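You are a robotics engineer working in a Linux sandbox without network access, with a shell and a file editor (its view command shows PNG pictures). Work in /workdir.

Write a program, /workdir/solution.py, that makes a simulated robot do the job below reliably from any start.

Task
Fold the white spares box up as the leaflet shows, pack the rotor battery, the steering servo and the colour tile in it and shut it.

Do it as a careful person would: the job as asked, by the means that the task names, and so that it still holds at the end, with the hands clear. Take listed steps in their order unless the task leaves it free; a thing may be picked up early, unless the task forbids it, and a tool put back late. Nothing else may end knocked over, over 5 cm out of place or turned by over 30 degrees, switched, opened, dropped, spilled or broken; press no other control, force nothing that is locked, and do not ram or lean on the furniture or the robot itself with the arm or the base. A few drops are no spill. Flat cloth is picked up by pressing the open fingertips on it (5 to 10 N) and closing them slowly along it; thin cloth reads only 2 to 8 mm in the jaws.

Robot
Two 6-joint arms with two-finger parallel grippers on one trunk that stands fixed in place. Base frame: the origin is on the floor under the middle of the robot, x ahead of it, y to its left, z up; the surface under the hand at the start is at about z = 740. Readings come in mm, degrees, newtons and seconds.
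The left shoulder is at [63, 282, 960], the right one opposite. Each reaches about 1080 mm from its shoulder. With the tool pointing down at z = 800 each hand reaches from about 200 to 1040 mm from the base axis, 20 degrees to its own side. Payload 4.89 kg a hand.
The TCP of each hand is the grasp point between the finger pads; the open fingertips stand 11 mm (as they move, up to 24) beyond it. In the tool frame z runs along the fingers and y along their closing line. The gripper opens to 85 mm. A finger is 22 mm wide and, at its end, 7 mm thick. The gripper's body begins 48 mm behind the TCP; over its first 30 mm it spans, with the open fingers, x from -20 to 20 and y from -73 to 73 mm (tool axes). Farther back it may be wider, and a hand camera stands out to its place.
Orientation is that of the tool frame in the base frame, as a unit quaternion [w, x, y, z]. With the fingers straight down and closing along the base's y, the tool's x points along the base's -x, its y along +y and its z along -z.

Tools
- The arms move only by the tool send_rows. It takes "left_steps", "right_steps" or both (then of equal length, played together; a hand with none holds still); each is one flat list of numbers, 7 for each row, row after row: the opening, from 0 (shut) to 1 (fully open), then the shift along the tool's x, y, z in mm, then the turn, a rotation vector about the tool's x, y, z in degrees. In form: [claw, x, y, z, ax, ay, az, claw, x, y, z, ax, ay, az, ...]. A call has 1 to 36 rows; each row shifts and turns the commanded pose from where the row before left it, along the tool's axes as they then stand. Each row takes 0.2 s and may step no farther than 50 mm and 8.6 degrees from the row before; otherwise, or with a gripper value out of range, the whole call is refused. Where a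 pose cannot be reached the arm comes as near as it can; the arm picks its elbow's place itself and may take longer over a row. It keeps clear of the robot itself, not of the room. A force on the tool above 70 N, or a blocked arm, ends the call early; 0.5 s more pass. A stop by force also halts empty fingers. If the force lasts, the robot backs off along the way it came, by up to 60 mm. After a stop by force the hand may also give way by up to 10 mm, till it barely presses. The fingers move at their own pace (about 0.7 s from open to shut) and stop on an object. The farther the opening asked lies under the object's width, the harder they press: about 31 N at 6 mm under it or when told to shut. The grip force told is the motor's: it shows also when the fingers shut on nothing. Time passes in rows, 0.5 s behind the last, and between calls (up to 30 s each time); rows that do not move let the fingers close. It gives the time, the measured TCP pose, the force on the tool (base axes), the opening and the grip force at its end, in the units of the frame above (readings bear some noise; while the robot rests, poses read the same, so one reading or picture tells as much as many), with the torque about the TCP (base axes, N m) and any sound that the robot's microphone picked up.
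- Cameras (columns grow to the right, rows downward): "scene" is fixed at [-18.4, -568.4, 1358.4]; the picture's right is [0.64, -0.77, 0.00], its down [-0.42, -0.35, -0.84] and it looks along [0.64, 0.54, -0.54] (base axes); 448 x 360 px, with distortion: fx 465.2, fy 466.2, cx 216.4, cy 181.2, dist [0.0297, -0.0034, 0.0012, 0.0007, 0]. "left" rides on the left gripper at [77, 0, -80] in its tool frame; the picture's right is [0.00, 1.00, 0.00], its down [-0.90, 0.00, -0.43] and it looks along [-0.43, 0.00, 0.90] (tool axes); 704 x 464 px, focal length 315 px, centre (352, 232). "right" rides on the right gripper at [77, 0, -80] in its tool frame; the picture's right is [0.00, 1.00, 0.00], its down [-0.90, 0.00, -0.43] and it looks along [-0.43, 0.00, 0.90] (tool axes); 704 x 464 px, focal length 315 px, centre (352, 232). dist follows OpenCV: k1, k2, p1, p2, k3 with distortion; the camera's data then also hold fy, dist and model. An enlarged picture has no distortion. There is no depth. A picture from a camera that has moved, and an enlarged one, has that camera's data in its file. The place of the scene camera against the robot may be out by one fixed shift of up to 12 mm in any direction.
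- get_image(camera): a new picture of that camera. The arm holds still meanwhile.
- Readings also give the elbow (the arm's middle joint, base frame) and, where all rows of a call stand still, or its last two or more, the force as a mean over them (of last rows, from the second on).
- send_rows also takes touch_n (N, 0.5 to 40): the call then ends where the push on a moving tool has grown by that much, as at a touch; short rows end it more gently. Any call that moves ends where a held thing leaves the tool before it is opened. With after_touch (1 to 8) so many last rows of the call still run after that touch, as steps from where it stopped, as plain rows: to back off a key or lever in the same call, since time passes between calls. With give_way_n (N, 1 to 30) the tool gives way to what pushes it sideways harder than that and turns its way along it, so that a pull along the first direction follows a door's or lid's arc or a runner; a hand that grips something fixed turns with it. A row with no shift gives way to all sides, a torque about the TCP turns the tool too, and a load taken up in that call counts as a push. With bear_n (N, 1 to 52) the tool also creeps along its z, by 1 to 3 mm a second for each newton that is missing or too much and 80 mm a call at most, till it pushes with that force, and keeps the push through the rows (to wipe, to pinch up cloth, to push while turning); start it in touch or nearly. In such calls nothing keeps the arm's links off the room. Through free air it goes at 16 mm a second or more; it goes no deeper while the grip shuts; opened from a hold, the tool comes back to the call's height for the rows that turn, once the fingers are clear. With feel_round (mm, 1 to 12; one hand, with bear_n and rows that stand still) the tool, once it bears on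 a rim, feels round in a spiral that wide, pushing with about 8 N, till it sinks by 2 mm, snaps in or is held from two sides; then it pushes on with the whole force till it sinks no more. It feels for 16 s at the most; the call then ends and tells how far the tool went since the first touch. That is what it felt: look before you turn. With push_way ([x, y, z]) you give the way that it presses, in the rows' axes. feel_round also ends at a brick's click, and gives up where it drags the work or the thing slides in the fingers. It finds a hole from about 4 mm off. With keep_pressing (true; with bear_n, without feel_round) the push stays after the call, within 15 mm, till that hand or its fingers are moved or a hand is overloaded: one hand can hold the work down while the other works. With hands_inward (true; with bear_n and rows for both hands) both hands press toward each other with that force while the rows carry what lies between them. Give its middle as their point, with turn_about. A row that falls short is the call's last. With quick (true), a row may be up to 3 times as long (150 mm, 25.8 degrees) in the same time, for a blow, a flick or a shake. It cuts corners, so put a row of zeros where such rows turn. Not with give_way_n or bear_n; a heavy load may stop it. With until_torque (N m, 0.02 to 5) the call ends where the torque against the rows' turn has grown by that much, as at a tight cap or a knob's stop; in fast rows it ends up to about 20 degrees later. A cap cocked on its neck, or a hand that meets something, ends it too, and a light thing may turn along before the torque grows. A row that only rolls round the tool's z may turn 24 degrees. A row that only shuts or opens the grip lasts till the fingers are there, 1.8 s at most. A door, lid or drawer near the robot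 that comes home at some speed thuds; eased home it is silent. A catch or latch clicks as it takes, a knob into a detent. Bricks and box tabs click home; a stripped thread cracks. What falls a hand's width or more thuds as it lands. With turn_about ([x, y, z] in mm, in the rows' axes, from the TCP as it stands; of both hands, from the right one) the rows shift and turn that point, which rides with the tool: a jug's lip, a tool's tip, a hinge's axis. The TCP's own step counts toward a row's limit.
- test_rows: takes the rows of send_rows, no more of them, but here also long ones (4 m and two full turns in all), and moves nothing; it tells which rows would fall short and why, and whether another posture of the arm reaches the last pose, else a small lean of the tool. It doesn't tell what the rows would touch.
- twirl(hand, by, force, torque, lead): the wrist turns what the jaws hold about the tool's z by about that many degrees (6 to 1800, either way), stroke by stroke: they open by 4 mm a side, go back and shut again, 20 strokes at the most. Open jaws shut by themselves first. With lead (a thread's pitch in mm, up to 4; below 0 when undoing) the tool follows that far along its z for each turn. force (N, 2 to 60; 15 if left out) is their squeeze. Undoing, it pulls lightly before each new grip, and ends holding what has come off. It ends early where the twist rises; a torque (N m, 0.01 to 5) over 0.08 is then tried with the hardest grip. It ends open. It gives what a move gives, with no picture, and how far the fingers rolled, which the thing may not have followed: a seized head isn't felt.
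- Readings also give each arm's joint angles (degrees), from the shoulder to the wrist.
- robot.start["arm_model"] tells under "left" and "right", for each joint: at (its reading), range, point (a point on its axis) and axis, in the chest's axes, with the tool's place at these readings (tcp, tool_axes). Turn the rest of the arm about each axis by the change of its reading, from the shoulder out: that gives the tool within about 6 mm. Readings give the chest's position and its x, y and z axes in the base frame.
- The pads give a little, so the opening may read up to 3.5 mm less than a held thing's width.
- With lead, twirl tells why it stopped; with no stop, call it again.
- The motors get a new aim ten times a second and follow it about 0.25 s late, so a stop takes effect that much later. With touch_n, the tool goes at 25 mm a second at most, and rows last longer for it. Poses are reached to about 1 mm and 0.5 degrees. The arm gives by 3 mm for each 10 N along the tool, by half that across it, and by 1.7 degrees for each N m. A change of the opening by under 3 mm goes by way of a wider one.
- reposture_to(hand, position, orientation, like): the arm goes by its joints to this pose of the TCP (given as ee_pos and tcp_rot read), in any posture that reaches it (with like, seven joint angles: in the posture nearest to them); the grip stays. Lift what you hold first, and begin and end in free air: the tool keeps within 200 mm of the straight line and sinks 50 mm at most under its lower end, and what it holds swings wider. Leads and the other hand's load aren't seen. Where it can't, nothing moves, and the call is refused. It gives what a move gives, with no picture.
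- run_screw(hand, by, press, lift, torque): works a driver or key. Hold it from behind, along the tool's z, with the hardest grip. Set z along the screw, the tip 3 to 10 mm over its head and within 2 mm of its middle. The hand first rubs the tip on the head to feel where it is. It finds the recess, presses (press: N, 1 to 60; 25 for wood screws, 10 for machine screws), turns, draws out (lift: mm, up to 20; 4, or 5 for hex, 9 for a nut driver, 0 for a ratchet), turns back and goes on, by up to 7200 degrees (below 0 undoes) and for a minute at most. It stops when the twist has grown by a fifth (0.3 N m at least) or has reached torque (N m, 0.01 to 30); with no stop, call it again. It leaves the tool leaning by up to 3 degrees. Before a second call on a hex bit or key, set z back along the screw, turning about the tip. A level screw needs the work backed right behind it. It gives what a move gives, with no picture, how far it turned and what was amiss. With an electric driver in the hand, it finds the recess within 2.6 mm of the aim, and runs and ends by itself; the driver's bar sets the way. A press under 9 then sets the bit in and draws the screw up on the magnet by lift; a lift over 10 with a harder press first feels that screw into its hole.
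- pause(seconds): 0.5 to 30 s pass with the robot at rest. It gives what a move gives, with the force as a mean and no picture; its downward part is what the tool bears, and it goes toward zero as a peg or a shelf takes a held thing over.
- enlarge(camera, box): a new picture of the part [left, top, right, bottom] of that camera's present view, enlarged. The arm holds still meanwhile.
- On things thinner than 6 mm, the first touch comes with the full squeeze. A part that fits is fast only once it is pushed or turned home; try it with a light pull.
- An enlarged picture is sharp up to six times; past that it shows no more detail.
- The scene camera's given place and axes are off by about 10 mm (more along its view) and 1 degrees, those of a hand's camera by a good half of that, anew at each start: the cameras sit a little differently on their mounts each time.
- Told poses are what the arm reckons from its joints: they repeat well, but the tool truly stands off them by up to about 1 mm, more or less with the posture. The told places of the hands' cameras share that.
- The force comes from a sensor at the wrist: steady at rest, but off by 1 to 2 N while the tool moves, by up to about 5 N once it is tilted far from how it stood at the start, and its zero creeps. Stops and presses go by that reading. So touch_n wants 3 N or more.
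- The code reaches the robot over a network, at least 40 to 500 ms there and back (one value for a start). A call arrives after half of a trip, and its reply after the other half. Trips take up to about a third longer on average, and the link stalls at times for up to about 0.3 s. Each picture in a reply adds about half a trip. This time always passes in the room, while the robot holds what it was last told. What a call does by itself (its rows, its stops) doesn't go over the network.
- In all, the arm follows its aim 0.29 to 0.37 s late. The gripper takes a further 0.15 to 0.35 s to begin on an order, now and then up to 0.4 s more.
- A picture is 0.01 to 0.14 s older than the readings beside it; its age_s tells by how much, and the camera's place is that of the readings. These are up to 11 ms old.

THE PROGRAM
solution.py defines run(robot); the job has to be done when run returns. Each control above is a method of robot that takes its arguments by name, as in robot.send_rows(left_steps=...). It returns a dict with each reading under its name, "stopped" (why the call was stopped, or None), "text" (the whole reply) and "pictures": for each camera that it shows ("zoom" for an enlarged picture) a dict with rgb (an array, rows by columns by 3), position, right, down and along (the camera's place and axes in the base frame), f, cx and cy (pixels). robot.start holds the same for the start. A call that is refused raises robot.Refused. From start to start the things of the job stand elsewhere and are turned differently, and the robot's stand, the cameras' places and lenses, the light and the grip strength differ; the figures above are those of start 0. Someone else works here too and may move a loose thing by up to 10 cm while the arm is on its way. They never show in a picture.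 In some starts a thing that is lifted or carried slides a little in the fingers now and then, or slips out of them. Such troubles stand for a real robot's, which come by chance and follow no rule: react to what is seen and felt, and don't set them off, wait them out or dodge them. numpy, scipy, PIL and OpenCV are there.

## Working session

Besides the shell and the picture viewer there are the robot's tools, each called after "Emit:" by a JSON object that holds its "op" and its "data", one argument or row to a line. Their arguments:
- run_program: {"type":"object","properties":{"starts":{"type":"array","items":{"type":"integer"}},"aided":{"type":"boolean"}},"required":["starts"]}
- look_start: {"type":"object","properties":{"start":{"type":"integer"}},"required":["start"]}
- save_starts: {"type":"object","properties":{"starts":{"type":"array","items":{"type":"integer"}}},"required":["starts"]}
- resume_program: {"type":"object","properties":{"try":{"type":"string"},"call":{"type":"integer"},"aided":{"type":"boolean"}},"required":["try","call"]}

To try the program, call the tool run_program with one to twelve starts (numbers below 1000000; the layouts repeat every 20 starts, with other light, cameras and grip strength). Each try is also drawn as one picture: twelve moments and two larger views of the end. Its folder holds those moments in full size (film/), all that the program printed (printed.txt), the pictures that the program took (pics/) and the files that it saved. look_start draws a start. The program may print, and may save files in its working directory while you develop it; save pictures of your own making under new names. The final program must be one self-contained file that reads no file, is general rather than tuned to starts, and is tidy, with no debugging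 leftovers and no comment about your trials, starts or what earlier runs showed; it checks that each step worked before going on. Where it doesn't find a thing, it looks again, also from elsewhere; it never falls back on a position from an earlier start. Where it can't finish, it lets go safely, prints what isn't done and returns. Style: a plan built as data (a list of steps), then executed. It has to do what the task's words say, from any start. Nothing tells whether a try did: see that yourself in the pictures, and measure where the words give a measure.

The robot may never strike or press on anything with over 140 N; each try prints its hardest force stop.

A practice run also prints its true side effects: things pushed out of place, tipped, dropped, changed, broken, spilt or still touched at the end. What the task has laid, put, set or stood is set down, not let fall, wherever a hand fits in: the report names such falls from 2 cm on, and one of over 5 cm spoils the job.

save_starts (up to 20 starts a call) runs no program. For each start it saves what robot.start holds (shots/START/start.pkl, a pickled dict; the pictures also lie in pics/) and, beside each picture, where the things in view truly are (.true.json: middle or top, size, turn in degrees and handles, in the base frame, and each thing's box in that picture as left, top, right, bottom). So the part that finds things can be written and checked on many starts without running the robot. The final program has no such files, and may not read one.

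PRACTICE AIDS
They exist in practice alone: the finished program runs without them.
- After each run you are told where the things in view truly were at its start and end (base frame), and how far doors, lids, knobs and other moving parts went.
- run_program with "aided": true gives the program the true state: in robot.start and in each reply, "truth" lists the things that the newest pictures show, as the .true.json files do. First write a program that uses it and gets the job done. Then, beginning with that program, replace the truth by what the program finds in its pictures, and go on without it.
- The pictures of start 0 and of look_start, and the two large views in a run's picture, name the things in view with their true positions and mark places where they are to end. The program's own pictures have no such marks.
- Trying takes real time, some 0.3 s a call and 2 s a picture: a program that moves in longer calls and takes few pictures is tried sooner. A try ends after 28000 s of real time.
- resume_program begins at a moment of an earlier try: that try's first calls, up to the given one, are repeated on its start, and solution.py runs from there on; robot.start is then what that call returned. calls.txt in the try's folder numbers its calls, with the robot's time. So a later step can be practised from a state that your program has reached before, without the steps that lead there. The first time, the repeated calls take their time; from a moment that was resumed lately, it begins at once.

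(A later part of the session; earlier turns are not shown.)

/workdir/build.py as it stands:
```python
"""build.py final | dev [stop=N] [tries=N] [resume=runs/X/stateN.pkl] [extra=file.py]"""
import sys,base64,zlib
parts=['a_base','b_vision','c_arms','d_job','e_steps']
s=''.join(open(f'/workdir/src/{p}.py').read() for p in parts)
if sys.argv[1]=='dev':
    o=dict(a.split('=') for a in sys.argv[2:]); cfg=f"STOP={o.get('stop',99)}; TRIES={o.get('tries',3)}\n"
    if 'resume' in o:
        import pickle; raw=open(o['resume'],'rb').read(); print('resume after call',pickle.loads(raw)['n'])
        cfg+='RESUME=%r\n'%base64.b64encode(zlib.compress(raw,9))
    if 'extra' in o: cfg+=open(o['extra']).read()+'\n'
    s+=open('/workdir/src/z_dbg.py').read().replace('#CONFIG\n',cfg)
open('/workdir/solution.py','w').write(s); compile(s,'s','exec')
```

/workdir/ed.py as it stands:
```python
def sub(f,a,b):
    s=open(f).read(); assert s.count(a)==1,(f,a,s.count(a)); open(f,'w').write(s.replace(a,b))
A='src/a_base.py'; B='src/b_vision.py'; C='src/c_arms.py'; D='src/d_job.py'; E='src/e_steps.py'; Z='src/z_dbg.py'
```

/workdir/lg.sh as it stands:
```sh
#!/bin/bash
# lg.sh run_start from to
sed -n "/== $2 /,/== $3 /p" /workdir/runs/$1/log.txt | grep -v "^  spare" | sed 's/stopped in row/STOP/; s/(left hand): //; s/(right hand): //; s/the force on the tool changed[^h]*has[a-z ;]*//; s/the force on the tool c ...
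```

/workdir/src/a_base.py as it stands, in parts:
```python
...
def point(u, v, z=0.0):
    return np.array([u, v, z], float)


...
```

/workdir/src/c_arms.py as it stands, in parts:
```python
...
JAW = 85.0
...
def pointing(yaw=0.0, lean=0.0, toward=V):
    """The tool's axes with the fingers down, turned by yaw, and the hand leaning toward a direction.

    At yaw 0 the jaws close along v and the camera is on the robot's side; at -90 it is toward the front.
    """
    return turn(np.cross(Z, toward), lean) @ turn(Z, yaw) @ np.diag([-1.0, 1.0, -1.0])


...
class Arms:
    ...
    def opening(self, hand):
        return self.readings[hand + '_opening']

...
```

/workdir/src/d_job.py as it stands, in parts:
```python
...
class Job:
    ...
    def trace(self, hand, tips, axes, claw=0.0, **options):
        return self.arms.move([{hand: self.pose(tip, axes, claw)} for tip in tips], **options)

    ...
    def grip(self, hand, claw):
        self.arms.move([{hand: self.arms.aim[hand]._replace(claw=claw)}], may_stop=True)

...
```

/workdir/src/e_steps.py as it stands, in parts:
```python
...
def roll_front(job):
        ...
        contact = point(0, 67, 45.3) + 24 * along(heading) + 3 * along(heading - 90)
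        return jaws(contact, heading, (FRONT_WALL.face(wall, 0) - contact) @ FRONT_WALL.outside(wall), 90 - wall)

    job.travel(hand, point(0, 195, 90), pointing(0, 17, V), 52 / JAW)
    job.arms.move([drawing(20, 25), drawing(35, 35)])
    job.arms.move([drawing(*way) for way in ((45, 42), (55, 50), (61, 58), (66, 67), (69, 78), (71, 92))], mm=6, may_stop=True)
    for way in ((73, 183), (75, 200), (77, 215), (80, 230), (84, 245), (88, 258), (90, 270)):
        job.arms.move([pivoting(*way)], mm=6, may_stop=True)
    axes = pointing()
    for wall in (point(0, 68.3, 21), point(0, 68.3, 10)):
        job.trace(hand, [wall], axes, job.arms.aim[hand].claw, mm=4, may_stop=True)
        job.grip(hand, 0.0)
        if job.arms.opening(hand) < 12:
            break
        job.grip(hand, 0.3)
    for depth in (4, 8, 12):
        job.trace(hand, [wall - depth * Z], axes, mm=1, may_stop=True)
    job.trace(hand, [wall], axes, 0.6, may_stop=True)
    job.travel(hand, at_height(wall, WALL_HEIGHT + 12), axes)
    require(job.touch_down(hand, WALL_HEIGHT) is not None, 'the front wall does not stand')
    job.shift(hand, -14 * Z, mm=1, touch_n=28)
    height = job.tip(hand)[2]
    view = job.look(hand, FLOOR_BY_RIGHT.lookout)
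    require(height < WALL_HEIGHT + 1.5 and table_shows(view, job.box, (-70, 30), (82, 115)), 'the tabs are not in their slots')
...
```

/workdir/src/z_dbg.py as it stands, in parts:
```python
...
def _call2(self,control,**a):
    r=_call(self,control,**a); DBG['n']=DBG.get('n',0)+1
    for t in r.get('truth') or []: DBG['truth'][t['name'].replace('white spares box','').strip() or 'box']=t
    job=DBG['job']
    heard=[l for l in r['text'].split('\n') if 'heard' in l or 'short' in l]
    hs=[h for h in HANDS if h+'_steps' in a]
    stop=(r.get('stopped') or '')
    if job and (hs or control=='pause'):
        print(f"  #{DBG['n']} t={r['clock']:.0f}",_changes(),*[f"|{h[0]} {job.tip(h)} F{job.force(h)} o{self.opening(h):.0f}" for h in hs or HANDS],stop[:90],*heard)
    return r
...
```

```bash
cd /workdir; ./lg.sh 037_start27 13 14 | head -34; ./lg.sh 037_start44 13 14 | head -24;  ./lg.sh 037_start48 13 14
```

```text
== 13 raise the back wall (after call 192)
 #193 t=379 |l [ -1.3 -148.1 18.7] F[ 1. -0.5 -0.1] o50 STOP 3 left
 #194 t=380 |l [ -2.2 -147.6 109.5] F[ 0.5 -0.1 -0.7] o50 
 #195 t=383 |l [ -1.6 100.4 199.7] F[ 0.4 -0.5 0.2] o50 
 #196 t=385 |r [ -13.4 -139.6 249. ] F[-0.1 -0. 0.1] o85 
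 look 2.2 box412.1,69.6,-4.8 err[-0.1 0.4 -0.2] 
 #198 t=388 |l [-0.5 9.6 61.7] F[0.5 0. 0. ] o50 
 #199 t=391 |l [-0.5 10.1 12.9] F[ 0.7 -0.3 -0.1] o50 
 #200 t=393 |l [-0.4 10. 8.1] F[ 0.6 -0.3 0.3] o50 STOP 6 touch 
 #201 t=394 |l [ 0.5 10.1 7.3] F[-1.8 -0.6 33. ] o53 
 #202 t=395 |r [ -13.4 -140.5 249.1] F[-0. 0.5 0.1] o85 
 look 0.2 box412.3,69.6,-4.9 err[-0.3 0.4 -0.1] 
 angle -3.5
 #204 t=398 |r [ -0.5 -242.9 55.7] F[ 0.5 0.5 -0.2] o30 
 #205 t=400 |r [ -0.2 -249.8 16.7] F[ 0.4 -0.1 0.1] o30 
 #206 t=402 |r [ -0.2 -248.7 16. ] F[1.4 2.9 0. ] o3 
 #207 t=405 RB=84 WT=88 IW=91 BW=35 LID=14 FL=89 |r [ -0.5 -186.5 138.2] F[ 1.8 4.5 -7. ] o3 
 #208 t=408 |l [0.4 9.9 7.3] F[-2. -1.9 32.7] o53 |r [ -0.4 -186.6 138.3] F[ 2.6 4.2 -6.7] o3 
 #209 t=410 LID=5 FL=122 |r [ -0.4 -234.5 58.1] F[1.8 2.4 0.2] o3 
 #210 t=412 FL=100 |r [ -0.3 -234.8 57.7] F[ 0.8 0.7 -0.2] o43 
 #211 t=413 BW=10 |r [ -0.5 -206. 105.9] F[ 1.2 -0.2 -1.1] o43 
 #212 t=414 RB=80 |r [ -0.9 -206. 199.9] F[ 1.2 0.1 -1.1] o43 
 #213 t=419 |r [ -1. -283.5 40.7] F[-3.5 0.3 3. ] o0 
 #214 t=425 RB=82 BW=27 LID=91 |r [ -0.7 -39.8 146.8] F[-3.8 -0.1 4. ] o0 
 #215 t=430 |l [ 0.9 10. 7.2] F[-1.9 -0.9 32.9] o53 |r [ -0.6 -40. 146.5] F[-3.2 -0.2 3.6] o0 
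 #216 t=435 BW=10 LID=32 FL=82 |r [ -0.6 -242.8 98.3] F[-3.9 0.7 2.8] o0 
 #217 t=436 RB=80 |r [ -0.6 -242.7 200.8] F[-3.4 0.4 2.1] o0 
 #218 t=439 |r [ -13.8 -139.6 249.3] F[-0.1 -0. -0.1] o85 
 look 2.1 box413.9,69.2,-5.0 err[-1. 0.8 0. ] 
 angle 28.0
raise the back wall: the back wall stands at 28.0 degrees
 #220 t=441 |l [-2.2 10.1 17.2] F[0.9 0.4 0.1] o50 STOP 3 left
 #221 t=443 |l [ -2.3 10.3 199.6] F[ 1.2 0.2 -1. ] o50 
 #222 t=446 |l [ 1. 99.7 199.7] F[ 0.8 -0.8 0.5] o50 
== 13 raise the back wall (after call 190)
 #191 t=375 |l [ -1.9 -146.6 15.2] F[ 0.3 0.2 -0.2] o49 STOP 3 left
 #192 t=377 |l [ -2.4 -146.2 110.3] F[-0.9 0.8 0. ] o51 
 #193 t=380 |l [ -0.8 100.3 199.9] F[-0.6 0.6 -0.5] o51 
 #194 t=382 |r [ -13.5 -139.9 250.8] F[-0.5 -0.7 0. ] o85 
 look 0.6 box470.4,-19.6,3.9 err[0.7 1.6 0.1] 
 #196 t=386 |l [-0.5 9.2 61.8] F[-0.7 0.7 -0.4] o51 
 #197 t=389 |l [-0.8 9.9 13.2] F[-0.8 0.9 0.1] o51 
 #198 t=390 |l [-1.1 9.9 7.3] F[-1. 0.8 -0.2] o51 STOP 7 touch 
 #199 t=393 |l [ 0.2 10.1 6.2] F[-4.2 0.1 31.9] o54 
 #200 t=393 |r [ -13.3 -140. 249.4] F[-0.1 -0.5 0. ] o85 
 look 0.6 box470.8,-19.9,3.9 err[0.3 1.9 0.1] 
 angle -5.0
 #202 t=396 |r [ -1.2 -242.5 56. ] F[-0.1 0.3 0.1] o29 
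 #203 t=398 |r [ -0.6 -249.5 16. ] F[-0. -0.1 0. ] o29 
 #204 t=400 |r [ -0.8 -248.2 16. ] F[-1.6 4.3 0.1] o3 
 #205 t=404 RB=84 BW=34 LID=15 FL=89 |r [ -0.9 -186.3 137.5] F[-1.2 4.7 -6.2] o3 
 #206 t=406 |l [-0.1 10.2 6.1] F[-4.3 -0.2 33.9] o55 |r [ -0.6 -186.3 137.6] F[-0.3 4.7 -6.3] o3 
 #207 t=408 BW=12 LID=5 FL=122 |r [ -0.3 -233.4 58.4] F[-0.7 5.7 -1.8] o3 
 #208 t=410 FL=99 |r [ -0.7 -234.3 58.3] F[-0.8 2.3 -1.4] o43 
 #209 t=411 RB=80 |r [ -0.9 -205.2 105.2] F[-0.6 1.5 -1.2] o43 
 #210 t=412 |r [ -0.3 -205.3 200.8] F[-0.3 1.4 -1.1] o43 
 #211 t=417 |r [ -1. -283.9 40.2] F[-0.8 -1.2 -1.2] o0 
 #212 t=423 RB=82 BW=28 LID=91 |r [ -0.5 -40.1 146.6] F[-1.1 -2.2 -0.6] o0 
== 13 raise the back wall (after call 197)
 #198 t=372 |l [ -3. -148.5 17.7] F[ 0.9 0.1 -0.4] o51 STOP 3 left
 #199 t=374 |l [ -3.3 -147.8 109. ] F[ 0.4 0.3 -0.2] o51 
 #200 t=376 |l [ -0.5 101. 200.2] F[ 0.2 -1. -0.1] o51 
 #201 t=378 |r [ -14.7 -139.6 250. ] F[ 0.3 -0.1 0. ] o85 
 look 1.1 box465.3,31.0,-1.3 err[0.7 1. 0.3] 
 #203 t=382 |l [-1. 10.7 61.5] F[ 0.3 0.7 -0.5] o51 
 #204 t=384 |l [-0.7 11.3 12.3] F[0.5 0.2 0. ] o51 
 #205 t=386 |l [-0.1 11.2 7.6] F[1.1 0.2 0.2] o51 STOP 7 touch 
 #206 t=388 |l [ 0.4 11.2 6.7] F[-2.4 -0.4 32.7] o54 
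 #207 t=388 |r [ -13.6 -140.4 249.2] F[0.6 0.6 0. ] o85 
 look 0.7 box465.5,30.9,-1.5 err[0.5 1.1 0.5] 
 angle -1.5
 #209 t=391 |r [ 0.1 -242.4 56.1] F[-0.1 0.1 1.2] o30 
 #210 t=393 |r [ -0.3 -249. 16.5] F[0.4 0.4 0.8] o30 
 #211 t=394 |r [ 0.1 -248.6 16.4] F[2. 0.6 0.7] o3 
 #212 t=398 RB=85 BW=38 LID=10 FL=91 |r [ -0.5 -186.8 138.4] F[-0.4 1. -2.3] o3 
 #213 t=401 |l [ 0.5 11.1 6.6] F[-2. -1. 35.5] o54 |r [ -0. -186.6 138.5] F[-0. 1.5 -2.6] o3 
 #214 t=403 BW=14 LID=1 FL=123 |r [ 0.3 -234.1 58.2] F[0.1 0.1 1.4] o3 
 #215 t=404 FL=99 |r [ -0.3 -234.2 58. ] F[ 0.5 -0.7 1.6] o43 
 #216 t=406 RB=81 |r [ 0.3 -205.1 106.2] F[ 0.8 -1.3 1. ] o43 
 #217 t=407 |r [ 0.5 -205.4 199.6] F[ 0.7 -0.4 1. ] o43 
 #218 t=411 |r [ -0.2 -283.8 40. ] F[-0. 0.7 0.3] o0 
 #219 t=417 RB=90 BW=90 LID=21 |r [ -0.3 -40. 147.7] F[ 0.2 -0.8 0.1] o0 
 #220 t=423 |l [ 0.4 11.3 6.6] F[-1.5 -0.6 32.8] o54 |r [ -0.2 -40.2 147.7] F[ 0.5 -0.2 0.2] o0 
 #221 t=427 RB=86 LB=86 BW=45 |r [ 0.3 -242.5 98.9] F[ 0.3 1.5 -0.6] o0 
 #222 t=429 |r [ -0.2 -242.8 199.5] F[ 0.1 1.1 -1.1] o0 
 #223 t=432 |r [ -13. -139.8 249.3] F[ 0.4 -0.7 0. ] o85 
 look 1.0 box466.4,30.7,-1.5 err[0.5 1.3 0.5] 
 angle 45.0
== 14 pack the rotor battery (after call 224)
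```

```bash
cd /workdir; for s in 22 27 41 44 48 56; do echo "-- $s"; ./lg.sh 037_start$s 9 10 | sed -n '4p;11p;13,19p' | cut -d' ' -f2,4- ; grep -h "heard" runs/037_start$s/log.txt | sed 's/.*\(#[0-9]*\).*heard/\1/'; done; ./lg.sh 037_start41 6 7 | head -14; grep -h "grip_force\|grip force" runs/037_start45/calls.txt | head -3; sed -n 150,160p runs/037_start45/calls.txt | cut -c1-200
```

```text
-- 22
#136 RF=87 LF=87 FW=74 WT=76 IW=11 |l [ 0.5 76.2 53. ] F[1. 1.1 3.1] o52 
#143 |l [ 1.2 65.1 24. ] F[ 2. -5.9 5.6] o18 
#145 IW=65 |l [ 1.3 65.2 24.1] F[ 1.4 -6. 5.8] o18 
#146 WT=88 IW=60 |l [ 1.2 63.9 24.6] F[ 0.6 -4.1 0.8] o26 
#147 WT=96 IW=64 |l [ 0.8 65.8 14. ] F[-0.1 -5.7 8.9] o27 
#148 WT=81 IW=86 |l [ 0.9 65.3 13.5] F[ 0.5 -6.1 8.5] o18 
#149 WT=78 IW=101 |l [ 1.1 66.3 13.9] F[ 0.2 -0.2 0. ] o25 
#150 WT=79 |l [ 0.5 69.2 9.3] F[-2.4 3.5 9.3] o9 
#151 |l [ 0.6 69.2 9.1] F[-6.6 4.5 21.3] o9 heard: click, click
#151: click, click
-- 27
#112 RF=87 LF=87 FW=76 WT=75 IW=10 |l [ 0.1 76.3 53.4] F[0.7 1.5 4. ] o53 
#119 |l [ 0.1 64.2 23.6] F[ 1.2 -9.6 3. ] o18 
#121 IW=64 |l [ 0.2 64.5 23.7] F[ -1.9 -10.3 5.9] o18 
#122 WT=92 IW=57 |l [-0.2 63.6 24.9] F[-0.4 -1.8 2.8] o26 
#123 WT=96 IW=62 |l [ 0.9 65.1 14.7] F[ 0.4 -7.7 11.2] o27 
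#124 WT=87 IW=77 |l [ 0.7 63.8 14.3] F[ 0.9 -10.2 12.3] o20 
#125 WT=73 IW=86 |l [ 1.2 63.8 15.6] F[ 0.6 -2.6 0.2] o26 
#126 FW=90 IW=109 |l [ 0.7 68.6 10.6] F[-1.2 1.9 14.6] o9 
#127 |l [ 0.8 68.6 10.4] F[-2.1 1.8 22.2] o9 
#133: click, click
-- 41
#141 RS=84 RF=87 LF=87 FW=73 WT=76 IW=10 |l [ 1.2 75.6 53.8] F[-0.1 0.5 4.2] o52 
#148 |l [ 1.1 64.1 23.5] F[ 0.7 -12.5 7. ] o17 
#150 WT=86 IW=78 |l [ 1.1 64.4 23.6] F[ 1.8 -12.2 5.1] o16 
#151 WT=83 IW=68 |l [ 0.8 64.5 25.1] F[-2.2 -2. 2.2] o26 
#152 WT=87 IW=76 |l [ 0.8 66.1 13.1] F[-0.2 -6.4 8.4] o27 
#153 WT=71 IW=103 |l [ 0.8 65.7 12.9] F[-0.8 -7.3 9.8] o13 
#154 FW=90 WT=73 IW=106 |l [ 0.7 67.6 13.5] F[-0.3 -0.3 0.4] o25 
#155 WT=75 |l [ 0.5 67.7 7.8] F[-0. -5.1 3.4] o9 
#156 |l [ 0.6 67.7 7.7] F[-2.9 -3.8 14.3] o9 
#163: click, click
-- 44
#111 RF=87 LF=87 FW=75 WT=73 IW=11 |l [ 0.1 75.8 54.5] F[-0.7 1.3 3.9] o52 
#118 |l [ 0.2 65.6 23.7] F[-2.1 -7.3 6.4] o16 
#120 |l [ 0.3 65.6 23.8] F[-2.2 -7.4 5.3] o16 
#121 WT=83 IW=68 |l [-0.1 65.3 26. ] F[ 0.1 -0.5 2.6] o26 
#122 WT=87 IW=76 |l [ 0.1 66.6 13. ] F[ 0.3 -3. 5.6] o26 
#123 WT=78 IW=91 |l [ 0.1 65.4 12.8] F[-1.8 -8.4 6.7] o17 
#124 WT=74 IW=87 |l [-0.1 65.3 13.5] F[-1.5 -1.3 1.4] o26 
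#125 FW=90 WT=70 IW=105 |l [ 0.3 67.3 10.8] F[-0.7 -1. 11.6] o13 
#126 WT=76 |l [ 0.5 68.5 9.9] F[-4.2 2.3 21.6] o9 
#127: click, click
-- 48
#114 RF=88 LF=88 FW=78 WT=72 IW=10 |l [ 0.3 75.5 53.4] F[1.4 0.7 4.2] o52 
#121 |l [ 0.8 64.9 25.6] F[ -1. -10.6 14.8] o18 
#123 IW=63 |l [ 0.9 65. 25.7] F[-2.1 -9.7 17.9] o18 
#124 WT=92 IW=54 |l [ 0.5 64.3 27.7] F[ 0.2 -2. 2.9] o26 
#125 WT=96 IW=62 |l [ 1.2 65.7 15.3] F[ -1.6 -10.5 15.2] o27 
#126 WT=85 IW=79 |l [ 1.3 64.1 15.1] F[ -0.4 -12. 15. ] o19 
#127 WT=76 IW=84 |l [ 1.1 64.8 15.9] F[-1.1 -1.1 1.6] o25 
#128 FW=90 WT=72 IW=108 |l [ 0.9 68.8 12.6] F[-3.8 -2.6 23.4] o9 
#129 |l [ 1. 68.8 12.4] F[-5.5 -1.3 30.3] o9 
#135: click, click
-- 56
#128 RF=87 LF=87 FW=74 WT=76 IW=10 |l [ 0.4 76.5 53.1] F[0.1 0.2 3.2] o53 
#135 IW=79 |l [ 0.8 63.9 22.7] F[ 1.1 -11.3 2. ] o17 
#137 IW=80 |l [ 0.8 64.1 22.7] F[ 1.9 -10.7 3.6] o17 
#138 WT=80 IW=72 |l [ 0.3 63.3 23.9] F[ 0.2 -3.3 1.1] o26 
#139 WT=86 IW=77 |l [ 0.4 66.1 12.8] F[ 0.3 -6.1 8.6] o27 
#140 WT=75 IW=95 |l [ 0.5 64.3 13.2] F[-0.1 -9.1 9.6] o16 
#141 FW=90 IW=104 |l [ 0.4 65.7 14. ] F[0.6 1.2 0.2] o25 
#142 |l [ 0.6 67.1 7.9] F[ 1.3 -0.7 4.6] o9 
#143 |l [ 0.6 67.1 7.8] F[-1.6 -0. 16. ] o9 
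#150: click, click
== 6 fold the far front ear in (after call 81)
 #82 t=180 |l [-1.4 29.5 14. ] F[-0.3 0.1 1.4] o51 STOP 3 left
 #83 t=182 |l [ -1.5 29.5 110.2] F[ 0.1 -0.3 0.6] o51 
 #84 t=185 |l [-13.3 140.5 209.2] F[-0.2 -0.4 0.3] o85 
 look 2.7 box438.7,11.6,5.3 err[ 1.2 -0.8 -0.3] 
 #86 t=189 |r [ -0.2 -25.8 62.9] F[0.2 0.1 0.4] o51 
 #87 t=192 |r [ -0. -25.5 12.6] F[1.3 0.2 0.2] o51 
 #88 t=194 |r [ 0.5 -25.7 6.8] F[ 0.7 -0.1 0.6] o51 STOP 7 touch 
 #89 t=196 |r [ 0.6 -25.6 5.8] F[-2.3 -0.4 32.5] o54 
 #90 t=198 |l [-13.4 139.6 209.6] F[-0.3 -0.4 0.4] o85 
 look 0.3 box438.7,12.0,5.3 err[ 1.2 -1.1 -0.3] 
 #92 t=200 |l [139.7 71.6 64.4] F[ 0.4 -0.4 0.4] o0 
 #93 t=206 LS=92 LF=94 |l [65. 49.6 25.1] F[11.9 21.2 2.1] o0 
 #94 t=209 |l [60.2 42.8 24.1] F[0. 0.2 0.9] o0 |r [ 0.9 -26.4 -14. ] F[1.9 3.2 8.9] o71 
150 306.1 s send_rows
151 306.4 s get_image
152 307.7 s send_rows
153 309.1 s send_rows
154 312.0 s send_rows
155 315.0 s send_rows
156 315.1 s get_image
157 318.6 s send_rows
158 321.4 s send_rows
159 323.4 s send_rows
160 324.9 s send_rows
```

```bash
cd /workdir; ./lg.sh 037_start41 6 7 | sed -n '12,40p'; ls runs/037_start41/pics | grep png | sed -n '24,34p' | tr '\n' ' '; grep -h "o5[5-9] *$\|o[67][0-9] *$" runs/03[67]*/log.txt | grep "F\[[^]]* 3[0-9]\.[0-9]\] o5[6-9]" | wc -l; for d in runs/03[67]*; do echo $d $(grep -o "F\[[^]]* 3[0-9]\.[0-9]\] o[5-7][0-9]" $d/log.txt | sed 's/.*o//' | tr '\n' ' '); done
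```

```text
 #92 t=200 |l [139.7 71.6 64.4] F[ 0.4 -0.4 0.4] o0 
 #93 t=206 LS=92 LF=94 |l [65. 49.6 25.1] F[11.9 21.2 2.1] o0 
 #94 t=209 |l [60.2 42.8 24.1] F[0. 0.2 0.9] o0 |r [ 0.9 -26.4 -14. ] F[1.9 3.2 8.9] o71 
 #95 t=212 LF=53 |l [ 60.2 92.8 110.6] F[ 0.1 -0.5 0. ] o0 
 #96 t=214 |l [-12.9 140. 209.6] F[-0.1 0. 0.1] o85 
 look 44.5 box443.6,-12.6,-4.4 err[ 1.5 -1.3 0.4] 
fold the far front ear in: the box has moved from under the hand
 #98 t=216 |r [-2.8 -1.8 2.7] F[0.9 0.3 8.4] o56 STOP 3 left
 #99 t=217 |r [-2. -1.8 22.4] F[ 1.3 -0.1 -1.3] o57 STOP 3 left
 #100 t=218 |r [ -3. -1.6 109.6] F[ 0.4 0. -0.8] o52 
 #101 t=222 |r [ -1.3 -100.1 200.4] F[ 0.8 -0.1 0.2] o51 
 #102 t=223 |l [-13. 140. 208.5] F[-1. -0.1 0.4] o85 
 look 1.8 box445.2,-12.9,-4.2 err[ 0.9 -1.1 0.2] 
 #104 t=227 |r [ 0.1 -24.9 61.7] F[ 0.8 -0.7 -0.6] o51 
 #105 t=230 |r [ -0.2 -25.1 13.5] F[-0.1 -0.5 -0.3] o51 
 #106 t=232 |r [ 0. -24.9 6.9] F[ 1. -0.3 0.4] o52 STOP 8 touch 
 #107 t=234 |r [ 1.2 -24.9 6.1] F[-2.5 -0.9 34. ] o54 
 #108 t=235 |l [-13.8 140.3 209.4] F[-0.4 -0. 0.6] o85 
 look 0.2 box445.1,-12.8,-4.3 err[ 1. -1.1 0.3] 
 #110 t=238 |l [139.4 71.4 64.1] F[-0.1 -0.8 1.3] o0 
 #111 t=242 LS=90 LF=141 |l [60.2 42.8 24.4] F[-0.6 0.8 1. ] o0 
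 #112 t=246 |l [60.2 42.9 24.3] F[-0.6 0.2 0.7] o0 |r [ 1.5 -24.9 6.1] F[-2.7 -0.5 33.4] o54 
 #113 t=249 LS=86 LF=81 |l [ 59.4 92.9 110.7] F[ 0. -0.1 0. ] o0 
 #114 t=251 |l [-13.6 139.9 209.4] F[-0.3 0.1 0.2] o85 
 look 0.2 box445.2,-12.9,-4.2 err[ 0.9 -1.1 0.2] 
 angle 82.0
== 7 fold the near front ear in (after call 115)
117_left.png 124_left.png 131_left.png 138_left.png 145_left.png 147_left.png 154_left.png 156_left.png 171_left.png 202_left.png 206_right.png 7
runs/036_start20 54 54 54 54 54 54 54 54 54 54 54 54 54 54
runs/036_start22
runs/036_start27
runs/036_start29 55 55 56 56 55 55 55 55 54 55 55 55 54 55 55
runs/036_start30 54 54 54 54 53 54 54 54 53 54 54 54 54 53 54 53
runs/037_start22 53 53 53 53 53 53 53 53 53 52 53 53 52 53 53
runs/037_start27 54 54 54 54 53 53 53 53 53 53 53 53 53 53 53 53 53
runs/037_start41 54 54 54 54 54 54 54 54 54 54 54 54 54 54 54 54
runs/037_start44 55 55 55 56 54 55 55 55 54 55 55 55 54 55 55 54 54 55
runs/037_start45 57 58 58 58 59 56 56 56 57 56 56
runs/037_start48 53 53 53 53 53 53 54 54 54 54 54 54 54 54 54
runs/037_start56 54 54 54 54 54 54 54 54 54 55 55 54 54 54
runs/037_start58 54 54 55 55 54 54 55 55 55 54 54
```

```bash
cd /workdir; python3 - <<'E'
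from ed import *
sub(E,"""    axes = pointing()
    for wall in (point(0, 68.3, 21), point(0, 68.3, 10)):
        job.trace(hand, [wall], axes, job.arms.aim[hand].claw, mm=4, may_stop=True)
        job.grip(hand, 0.0)
        if job.arms.opening(hand) < 12:
            break
        job.grip(hand, 0.3)
    for depth""","""    axes, wall = pointing(), point(0, 68.3, 11)
    for _ in range(4):
        job.trace(hand, [point(0, 61, 20)], axes, 26 / JAW, mm=4, may_stop=True)
        job.trace(hand, [point(0, 59, 5)], axes, 30 / JAW, mm=4, may_stop=True)
        job.trace(hand, [point(0, 64, 7)], axes, 0.0, may_stop=True)
        job.trace(hand, [wall], axes, 0.0, mm=1, may_stop=True)
        if job.arms.opening(hand) < 12:
            break
    for depth""")
sub(Z,'''o{self.opening(h):.0f}"''','''o{self.opening(h):.0f}"+(f" g{self.readings[h+'_grip_force']:.0f}" if 2<self.opening(h)<45 and self.readings[h+'_grip_force']>3 else '')''')
E
python3 build.py dev tries=1 stop=10 resume=runs/037_start45/state9.pkl
```

```text
resume after call 123
```

Emit:
{"op": "resume_program", "data": {
  "try": "037_start45",
  "call": 123,
  "aided": true
}}

```text
start 45: the program ran to its end; ended at 305 s after 26 calls; force stops 0; side effects: fs box is still touched; picture: runs/038_start45/film.png
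truly, at the start (base frame, mm): white spares box middle [575.0, -45.0, 741.0], turned -150.0 degrees; rotor battery middle [598.0, 272.0, 750.0], turned -163.0 degrees; white spares box inside top [576.0, -47.0, 743.0], turned -150.0 degrees; steering servo middle [688.0, 199.0, 750.0], turned -88.0 degrees; colour tile middle [747.0, -416.0, 749.0], turned -82.0 degrees; white spares box right lid wing middle [574.0, -263.0, 741.0], turned to 0.0 degrees (shut 90.0, open 0.0); white spares box lid flap middle [711.0, -280.0, 741.0], turned to 0.0 degrees (shut 90.0, open 0.0); white spares box lid middle [668.0, -206.0, 741.0], turned to -0.0 degrees (shut 90.0, open 0.0); white spares box inner wall middle [501.0, 84.0, 741.0], turned to 0.0 degrees (shut 90.0, open 0.0); white spares box right back ear middle [519.0, -187.0, 741.0], turned to 0.0 degrees (shut 90.0, open 0.0); white spares box wall top middle [514.0, 61.0, 741.0], turned to -0.0 degrees (shut 90.0, open 0.0); white spares box left front ear middle [631.0, 99.0, 741.0], turned to -0.0 degrees (shut 90.0, open 0.0); white spares box front wall middle [528.0, 38.0, 741.0], turned to -0.0 degrees (shut 90.0, open 0.0); white spares box back wall middle [623.0, -128.0, 741.0], turned to -0.0 degrees (shut 90.0, open 0.0); white spares box left side middle [680.0, 15.0, 741.0], turned to 0.0 degrees (shut 90.0, open 0.0); white spares box left lid wing middle [764.0, -153.0, 741.0], turned to 0.0 degrees (shut 90.0, open 0.0)
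truly, at the end (base frame, mm): white spares box middle [594.0, -28.0, 741.0], turned -167.0 degrees; rotor battery middle [598.0, 272.0, 750.0], turned -163.0 degrees; white spares box inside top [594.0, -30.0, 743.0], turned -167.0 degrees; steering servo middle [688.0, 199.0, 750.0], turned -88.0 degrees; colour tile middle [747.0, -416.0, 749.0], turned -82.0 degrees; white spares box back wall middle [614.0, -121.0, 742.0], turned to 0.4 degrees (shut 90.0, open 0.0); white spares box right back ear middle [541.0, -114.0, 764.0], turned to 81.1 degrees (shut 90.0, open 0.0); white spares box left back ear middle [678.0, -83.0, 765.0], turned to 81.2 degrees (shut 90.0, open 0.0); white spares box inner wall middle [580.0, 35.0, 765.0], turned to 89.0 degrees (shut 90.0, open 0.0); white spares box right side middle [500.0, -49.0, 765.0], turned to 90.7 degrees (shut 90.0, open 0.0); white spares box left side middle [688.0, -7.0, 765.0], turned to 90.7 degrees (shut 90.0, open 0.0); white spares box wall top middle [579.0, 39.0, 789.0], turned to 90.1 degrees (shut 90.0, open 0.0); white spares box front wall middle [578.0, 42.0, 765.0], turned to 89.4 degrees (shut 90.0, open 0.0); white spares box lid middle [634.0, -209.0, 742.0], turned to -0.2 degrees (shut 90.0, open 0.0); white spares box right lid wing middle [527.0, -235.0, 742.0], turned to 0.1 degrees (shut 90.0, open 0.0); white spares box left lid wing middle [742.0, -188.0, 742.0], turned to 0.1 degrees (shut 90.0, open 0.0)
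truly, parts that move: white spares box right lid wing turns from 90 (shut) to 0 (open) degrees: 0 at the start, 0 to 0.1 on the way, 0.1 at the end; white spares box lid flap turns from 90 (shut) to 0 (open) degrees: 0 at the start, 0 to 0.2 on the way, 0.2 at the end; white spares box lid turns from 90 (shut) to 0 (open) degrees: -0 at the start, -0.2 to -0 on the way, -0.2 at the end; white spares box inner wall turns from 90 (shut) to 0 (open) degrees: 0 at the start, 0 to 108.9 on the way, 89 at the end; white spares box right back ear turns from 90 (shut) to 0 (open) degrees: 0 at the start, -75.2 to 142.2 on the way, 81.1 at the end; white spares box wall top turns from 90 (shut) to 0 (open) degrees: -0 at the start, -0 to 98.8 on the way, 90.1 at the end; white spares box left front ear turns from 90 (shut) to 0 (open) degrees: -0 at the start, -73.8 to 141.8 on the way, 89.6 at the end; white spares box front wall turns from 90 (shut) to 0 (open) degrees: -0 at the start, -0 to 90.9 on the way, 89.4 at the end
END at step 10 {'RS': 91, 'LS': 91, 'RF': 90, 'LF': 90, 'RB': 81, 'LB': 81, 'FW': 89, 'WT': 90, 'IW': 89, 'BW': 0, 'LID': 0}
```

```bash
cd /workdir; d=$(ls runs | tail -1); echo $d; ./lg.sh $d 9 10
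```

```text
038_start45
== 9 roll the inner wall into its slots (after call 123)
 #124 t=261 RS=85 LS=84 RF=82 LF=81 RB=81 LB=81 FW=38 WT=24 IW=3 |l [ -0.9 194.4 90.1] F[-0.2 -1.8 0.2] o52 
 #125 t=262 FW=43 |l [ -0.6 158.1 59.5] F[-0.3 -1.3 -1.3] o52 
 #126 t=267 RF=95 LF=95 FW=91 WT=50 IW=11 |l [-0. 75.4 55.2] F[-0.9 -0.1 4.9] o53 
 #127 t=268 RS=87 LS=87 RF=98 LF=98 WT=75 IW=13 |l [ 0.8 61.9 44.8] F[ 1.4 -0.5 5.8] o44 
 #128 t=270 RS=90 LS=90 RF=94 LF=94 WT=93 |l [ 0.5 61.6 38.3] F[-0.1 -1.4 5.6] o41 
 #129 t=272 WT=98 IW=16 |l [ 0.3 60.5 35.1] F[ 0.9 -1.3 8. ] o40 
 #130 t=273 RF=91 LF=91 IW=30 |l [ 0.4 60.9 31.3] F[ 0.2 -2.9 8.1] o29 
 #131 t=275 IW=46 |l [ 0.5 61.8 28.1] F[ 2.6 -5.3 7.2] o22 
 #132 t=277 RF=90 IW=58 |l [ 0.7 63.1 26.2] F[-0.3 -3.7 6.7] o18 g7 
 #133 t=278 LF=90 FW=89 |l [ 0.7 63.8 26.4] F[-0.2 -8.3 9. ] o18 g21 
 #134 t=280 WT=96 IW=51 |l [ 0.2 60. 21.7] F[ 0.6 -0. 2.7] o27 
 #135 t=282 IW=56 |l [ 0.3 57.9 6.6] F[-0.8 -1.9 1.4] o31 
 #136 t=284 WT=75 IW=96 |l [-0.2 64.3 6.4] F[-1. 2.5 -0.3] o17 g20 
 #137 t=286 WT=71 IW=109 |l [-0.4 67.8 7.5] F[ 2.7 -2.1 -10.7] o9 g21 
 #138 t=287 |l [-0.1 67.9 6.2] F[ 2.2 -1. -6.1] o9 g20 
 #139 t=289 |l [-0.1 67.9 6.1] F[ 1. -0.8 3.4] o9 g22 
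 #140 t=290 WT=73 IW=107 |l [-0.1 67.9 6. ] F[-1.2 1.4 13.5] o9 g21 
 #141 t=292 WT=77 IW=102 |l [-0. 67.4 12.1] F[ 0.4 -0.1 -0.9] o52 
 #142 t=294 |l [ -0.2 67.8 109.3] F[-0.4 -0.2 -0.5] o52 
 #143 t=295 |l [-0.2 67.8 62.5] F[ 0.3 -0.3 -0.7] o0 
 #144 t=296 |l [-0.3 67.2 55.5] F[ 0.6 0.1 -0.1] o0 
 #145 t=298 WT=81 IW=98 |l [-0.7 68. 51. ] F[-0.3 -1.1 -0.3] o0 STOP 6 touch : click, click
 #146 t=302 WT=90 IW=89 |l [ 0.4 66.7 50.1] F[-1.4 0.2 2.9] o0 STOP 14 touch 
 #147 t=303 |l [ -0.6 67.6 109.5] F[ 0.2 -0.4 -1. ] o0 
 #148 t=305 |l [-13.4 140.7 208.4] F[-0.4 -0.4 -0.8] o85 
END at step 10 {'RS': 91, 'LS': 91, 'RF': 90, 'LF': 90, 'RB': 81, 'LB': 81, 'FW': 89, 'WT': 90, 'IW': 89, 'BW': 0, 'LID': 0}
```

```bash
cd /workdir; ls; wc -l src/*.py
```

```text
build.py
e.py
ed.py
geo.py
lg.sh
lib.py
mont.py
pics
prim.py
rect.py
runs
shots
show.py
solution.py
src
start0
v
  161 src/a_base.py
  267 src/b_vision.py
  110 src/c_arms.py
  367 src/d_job.py
  386 src/e_steps.py
   89 src/z_dbg.py
 1380 total
```

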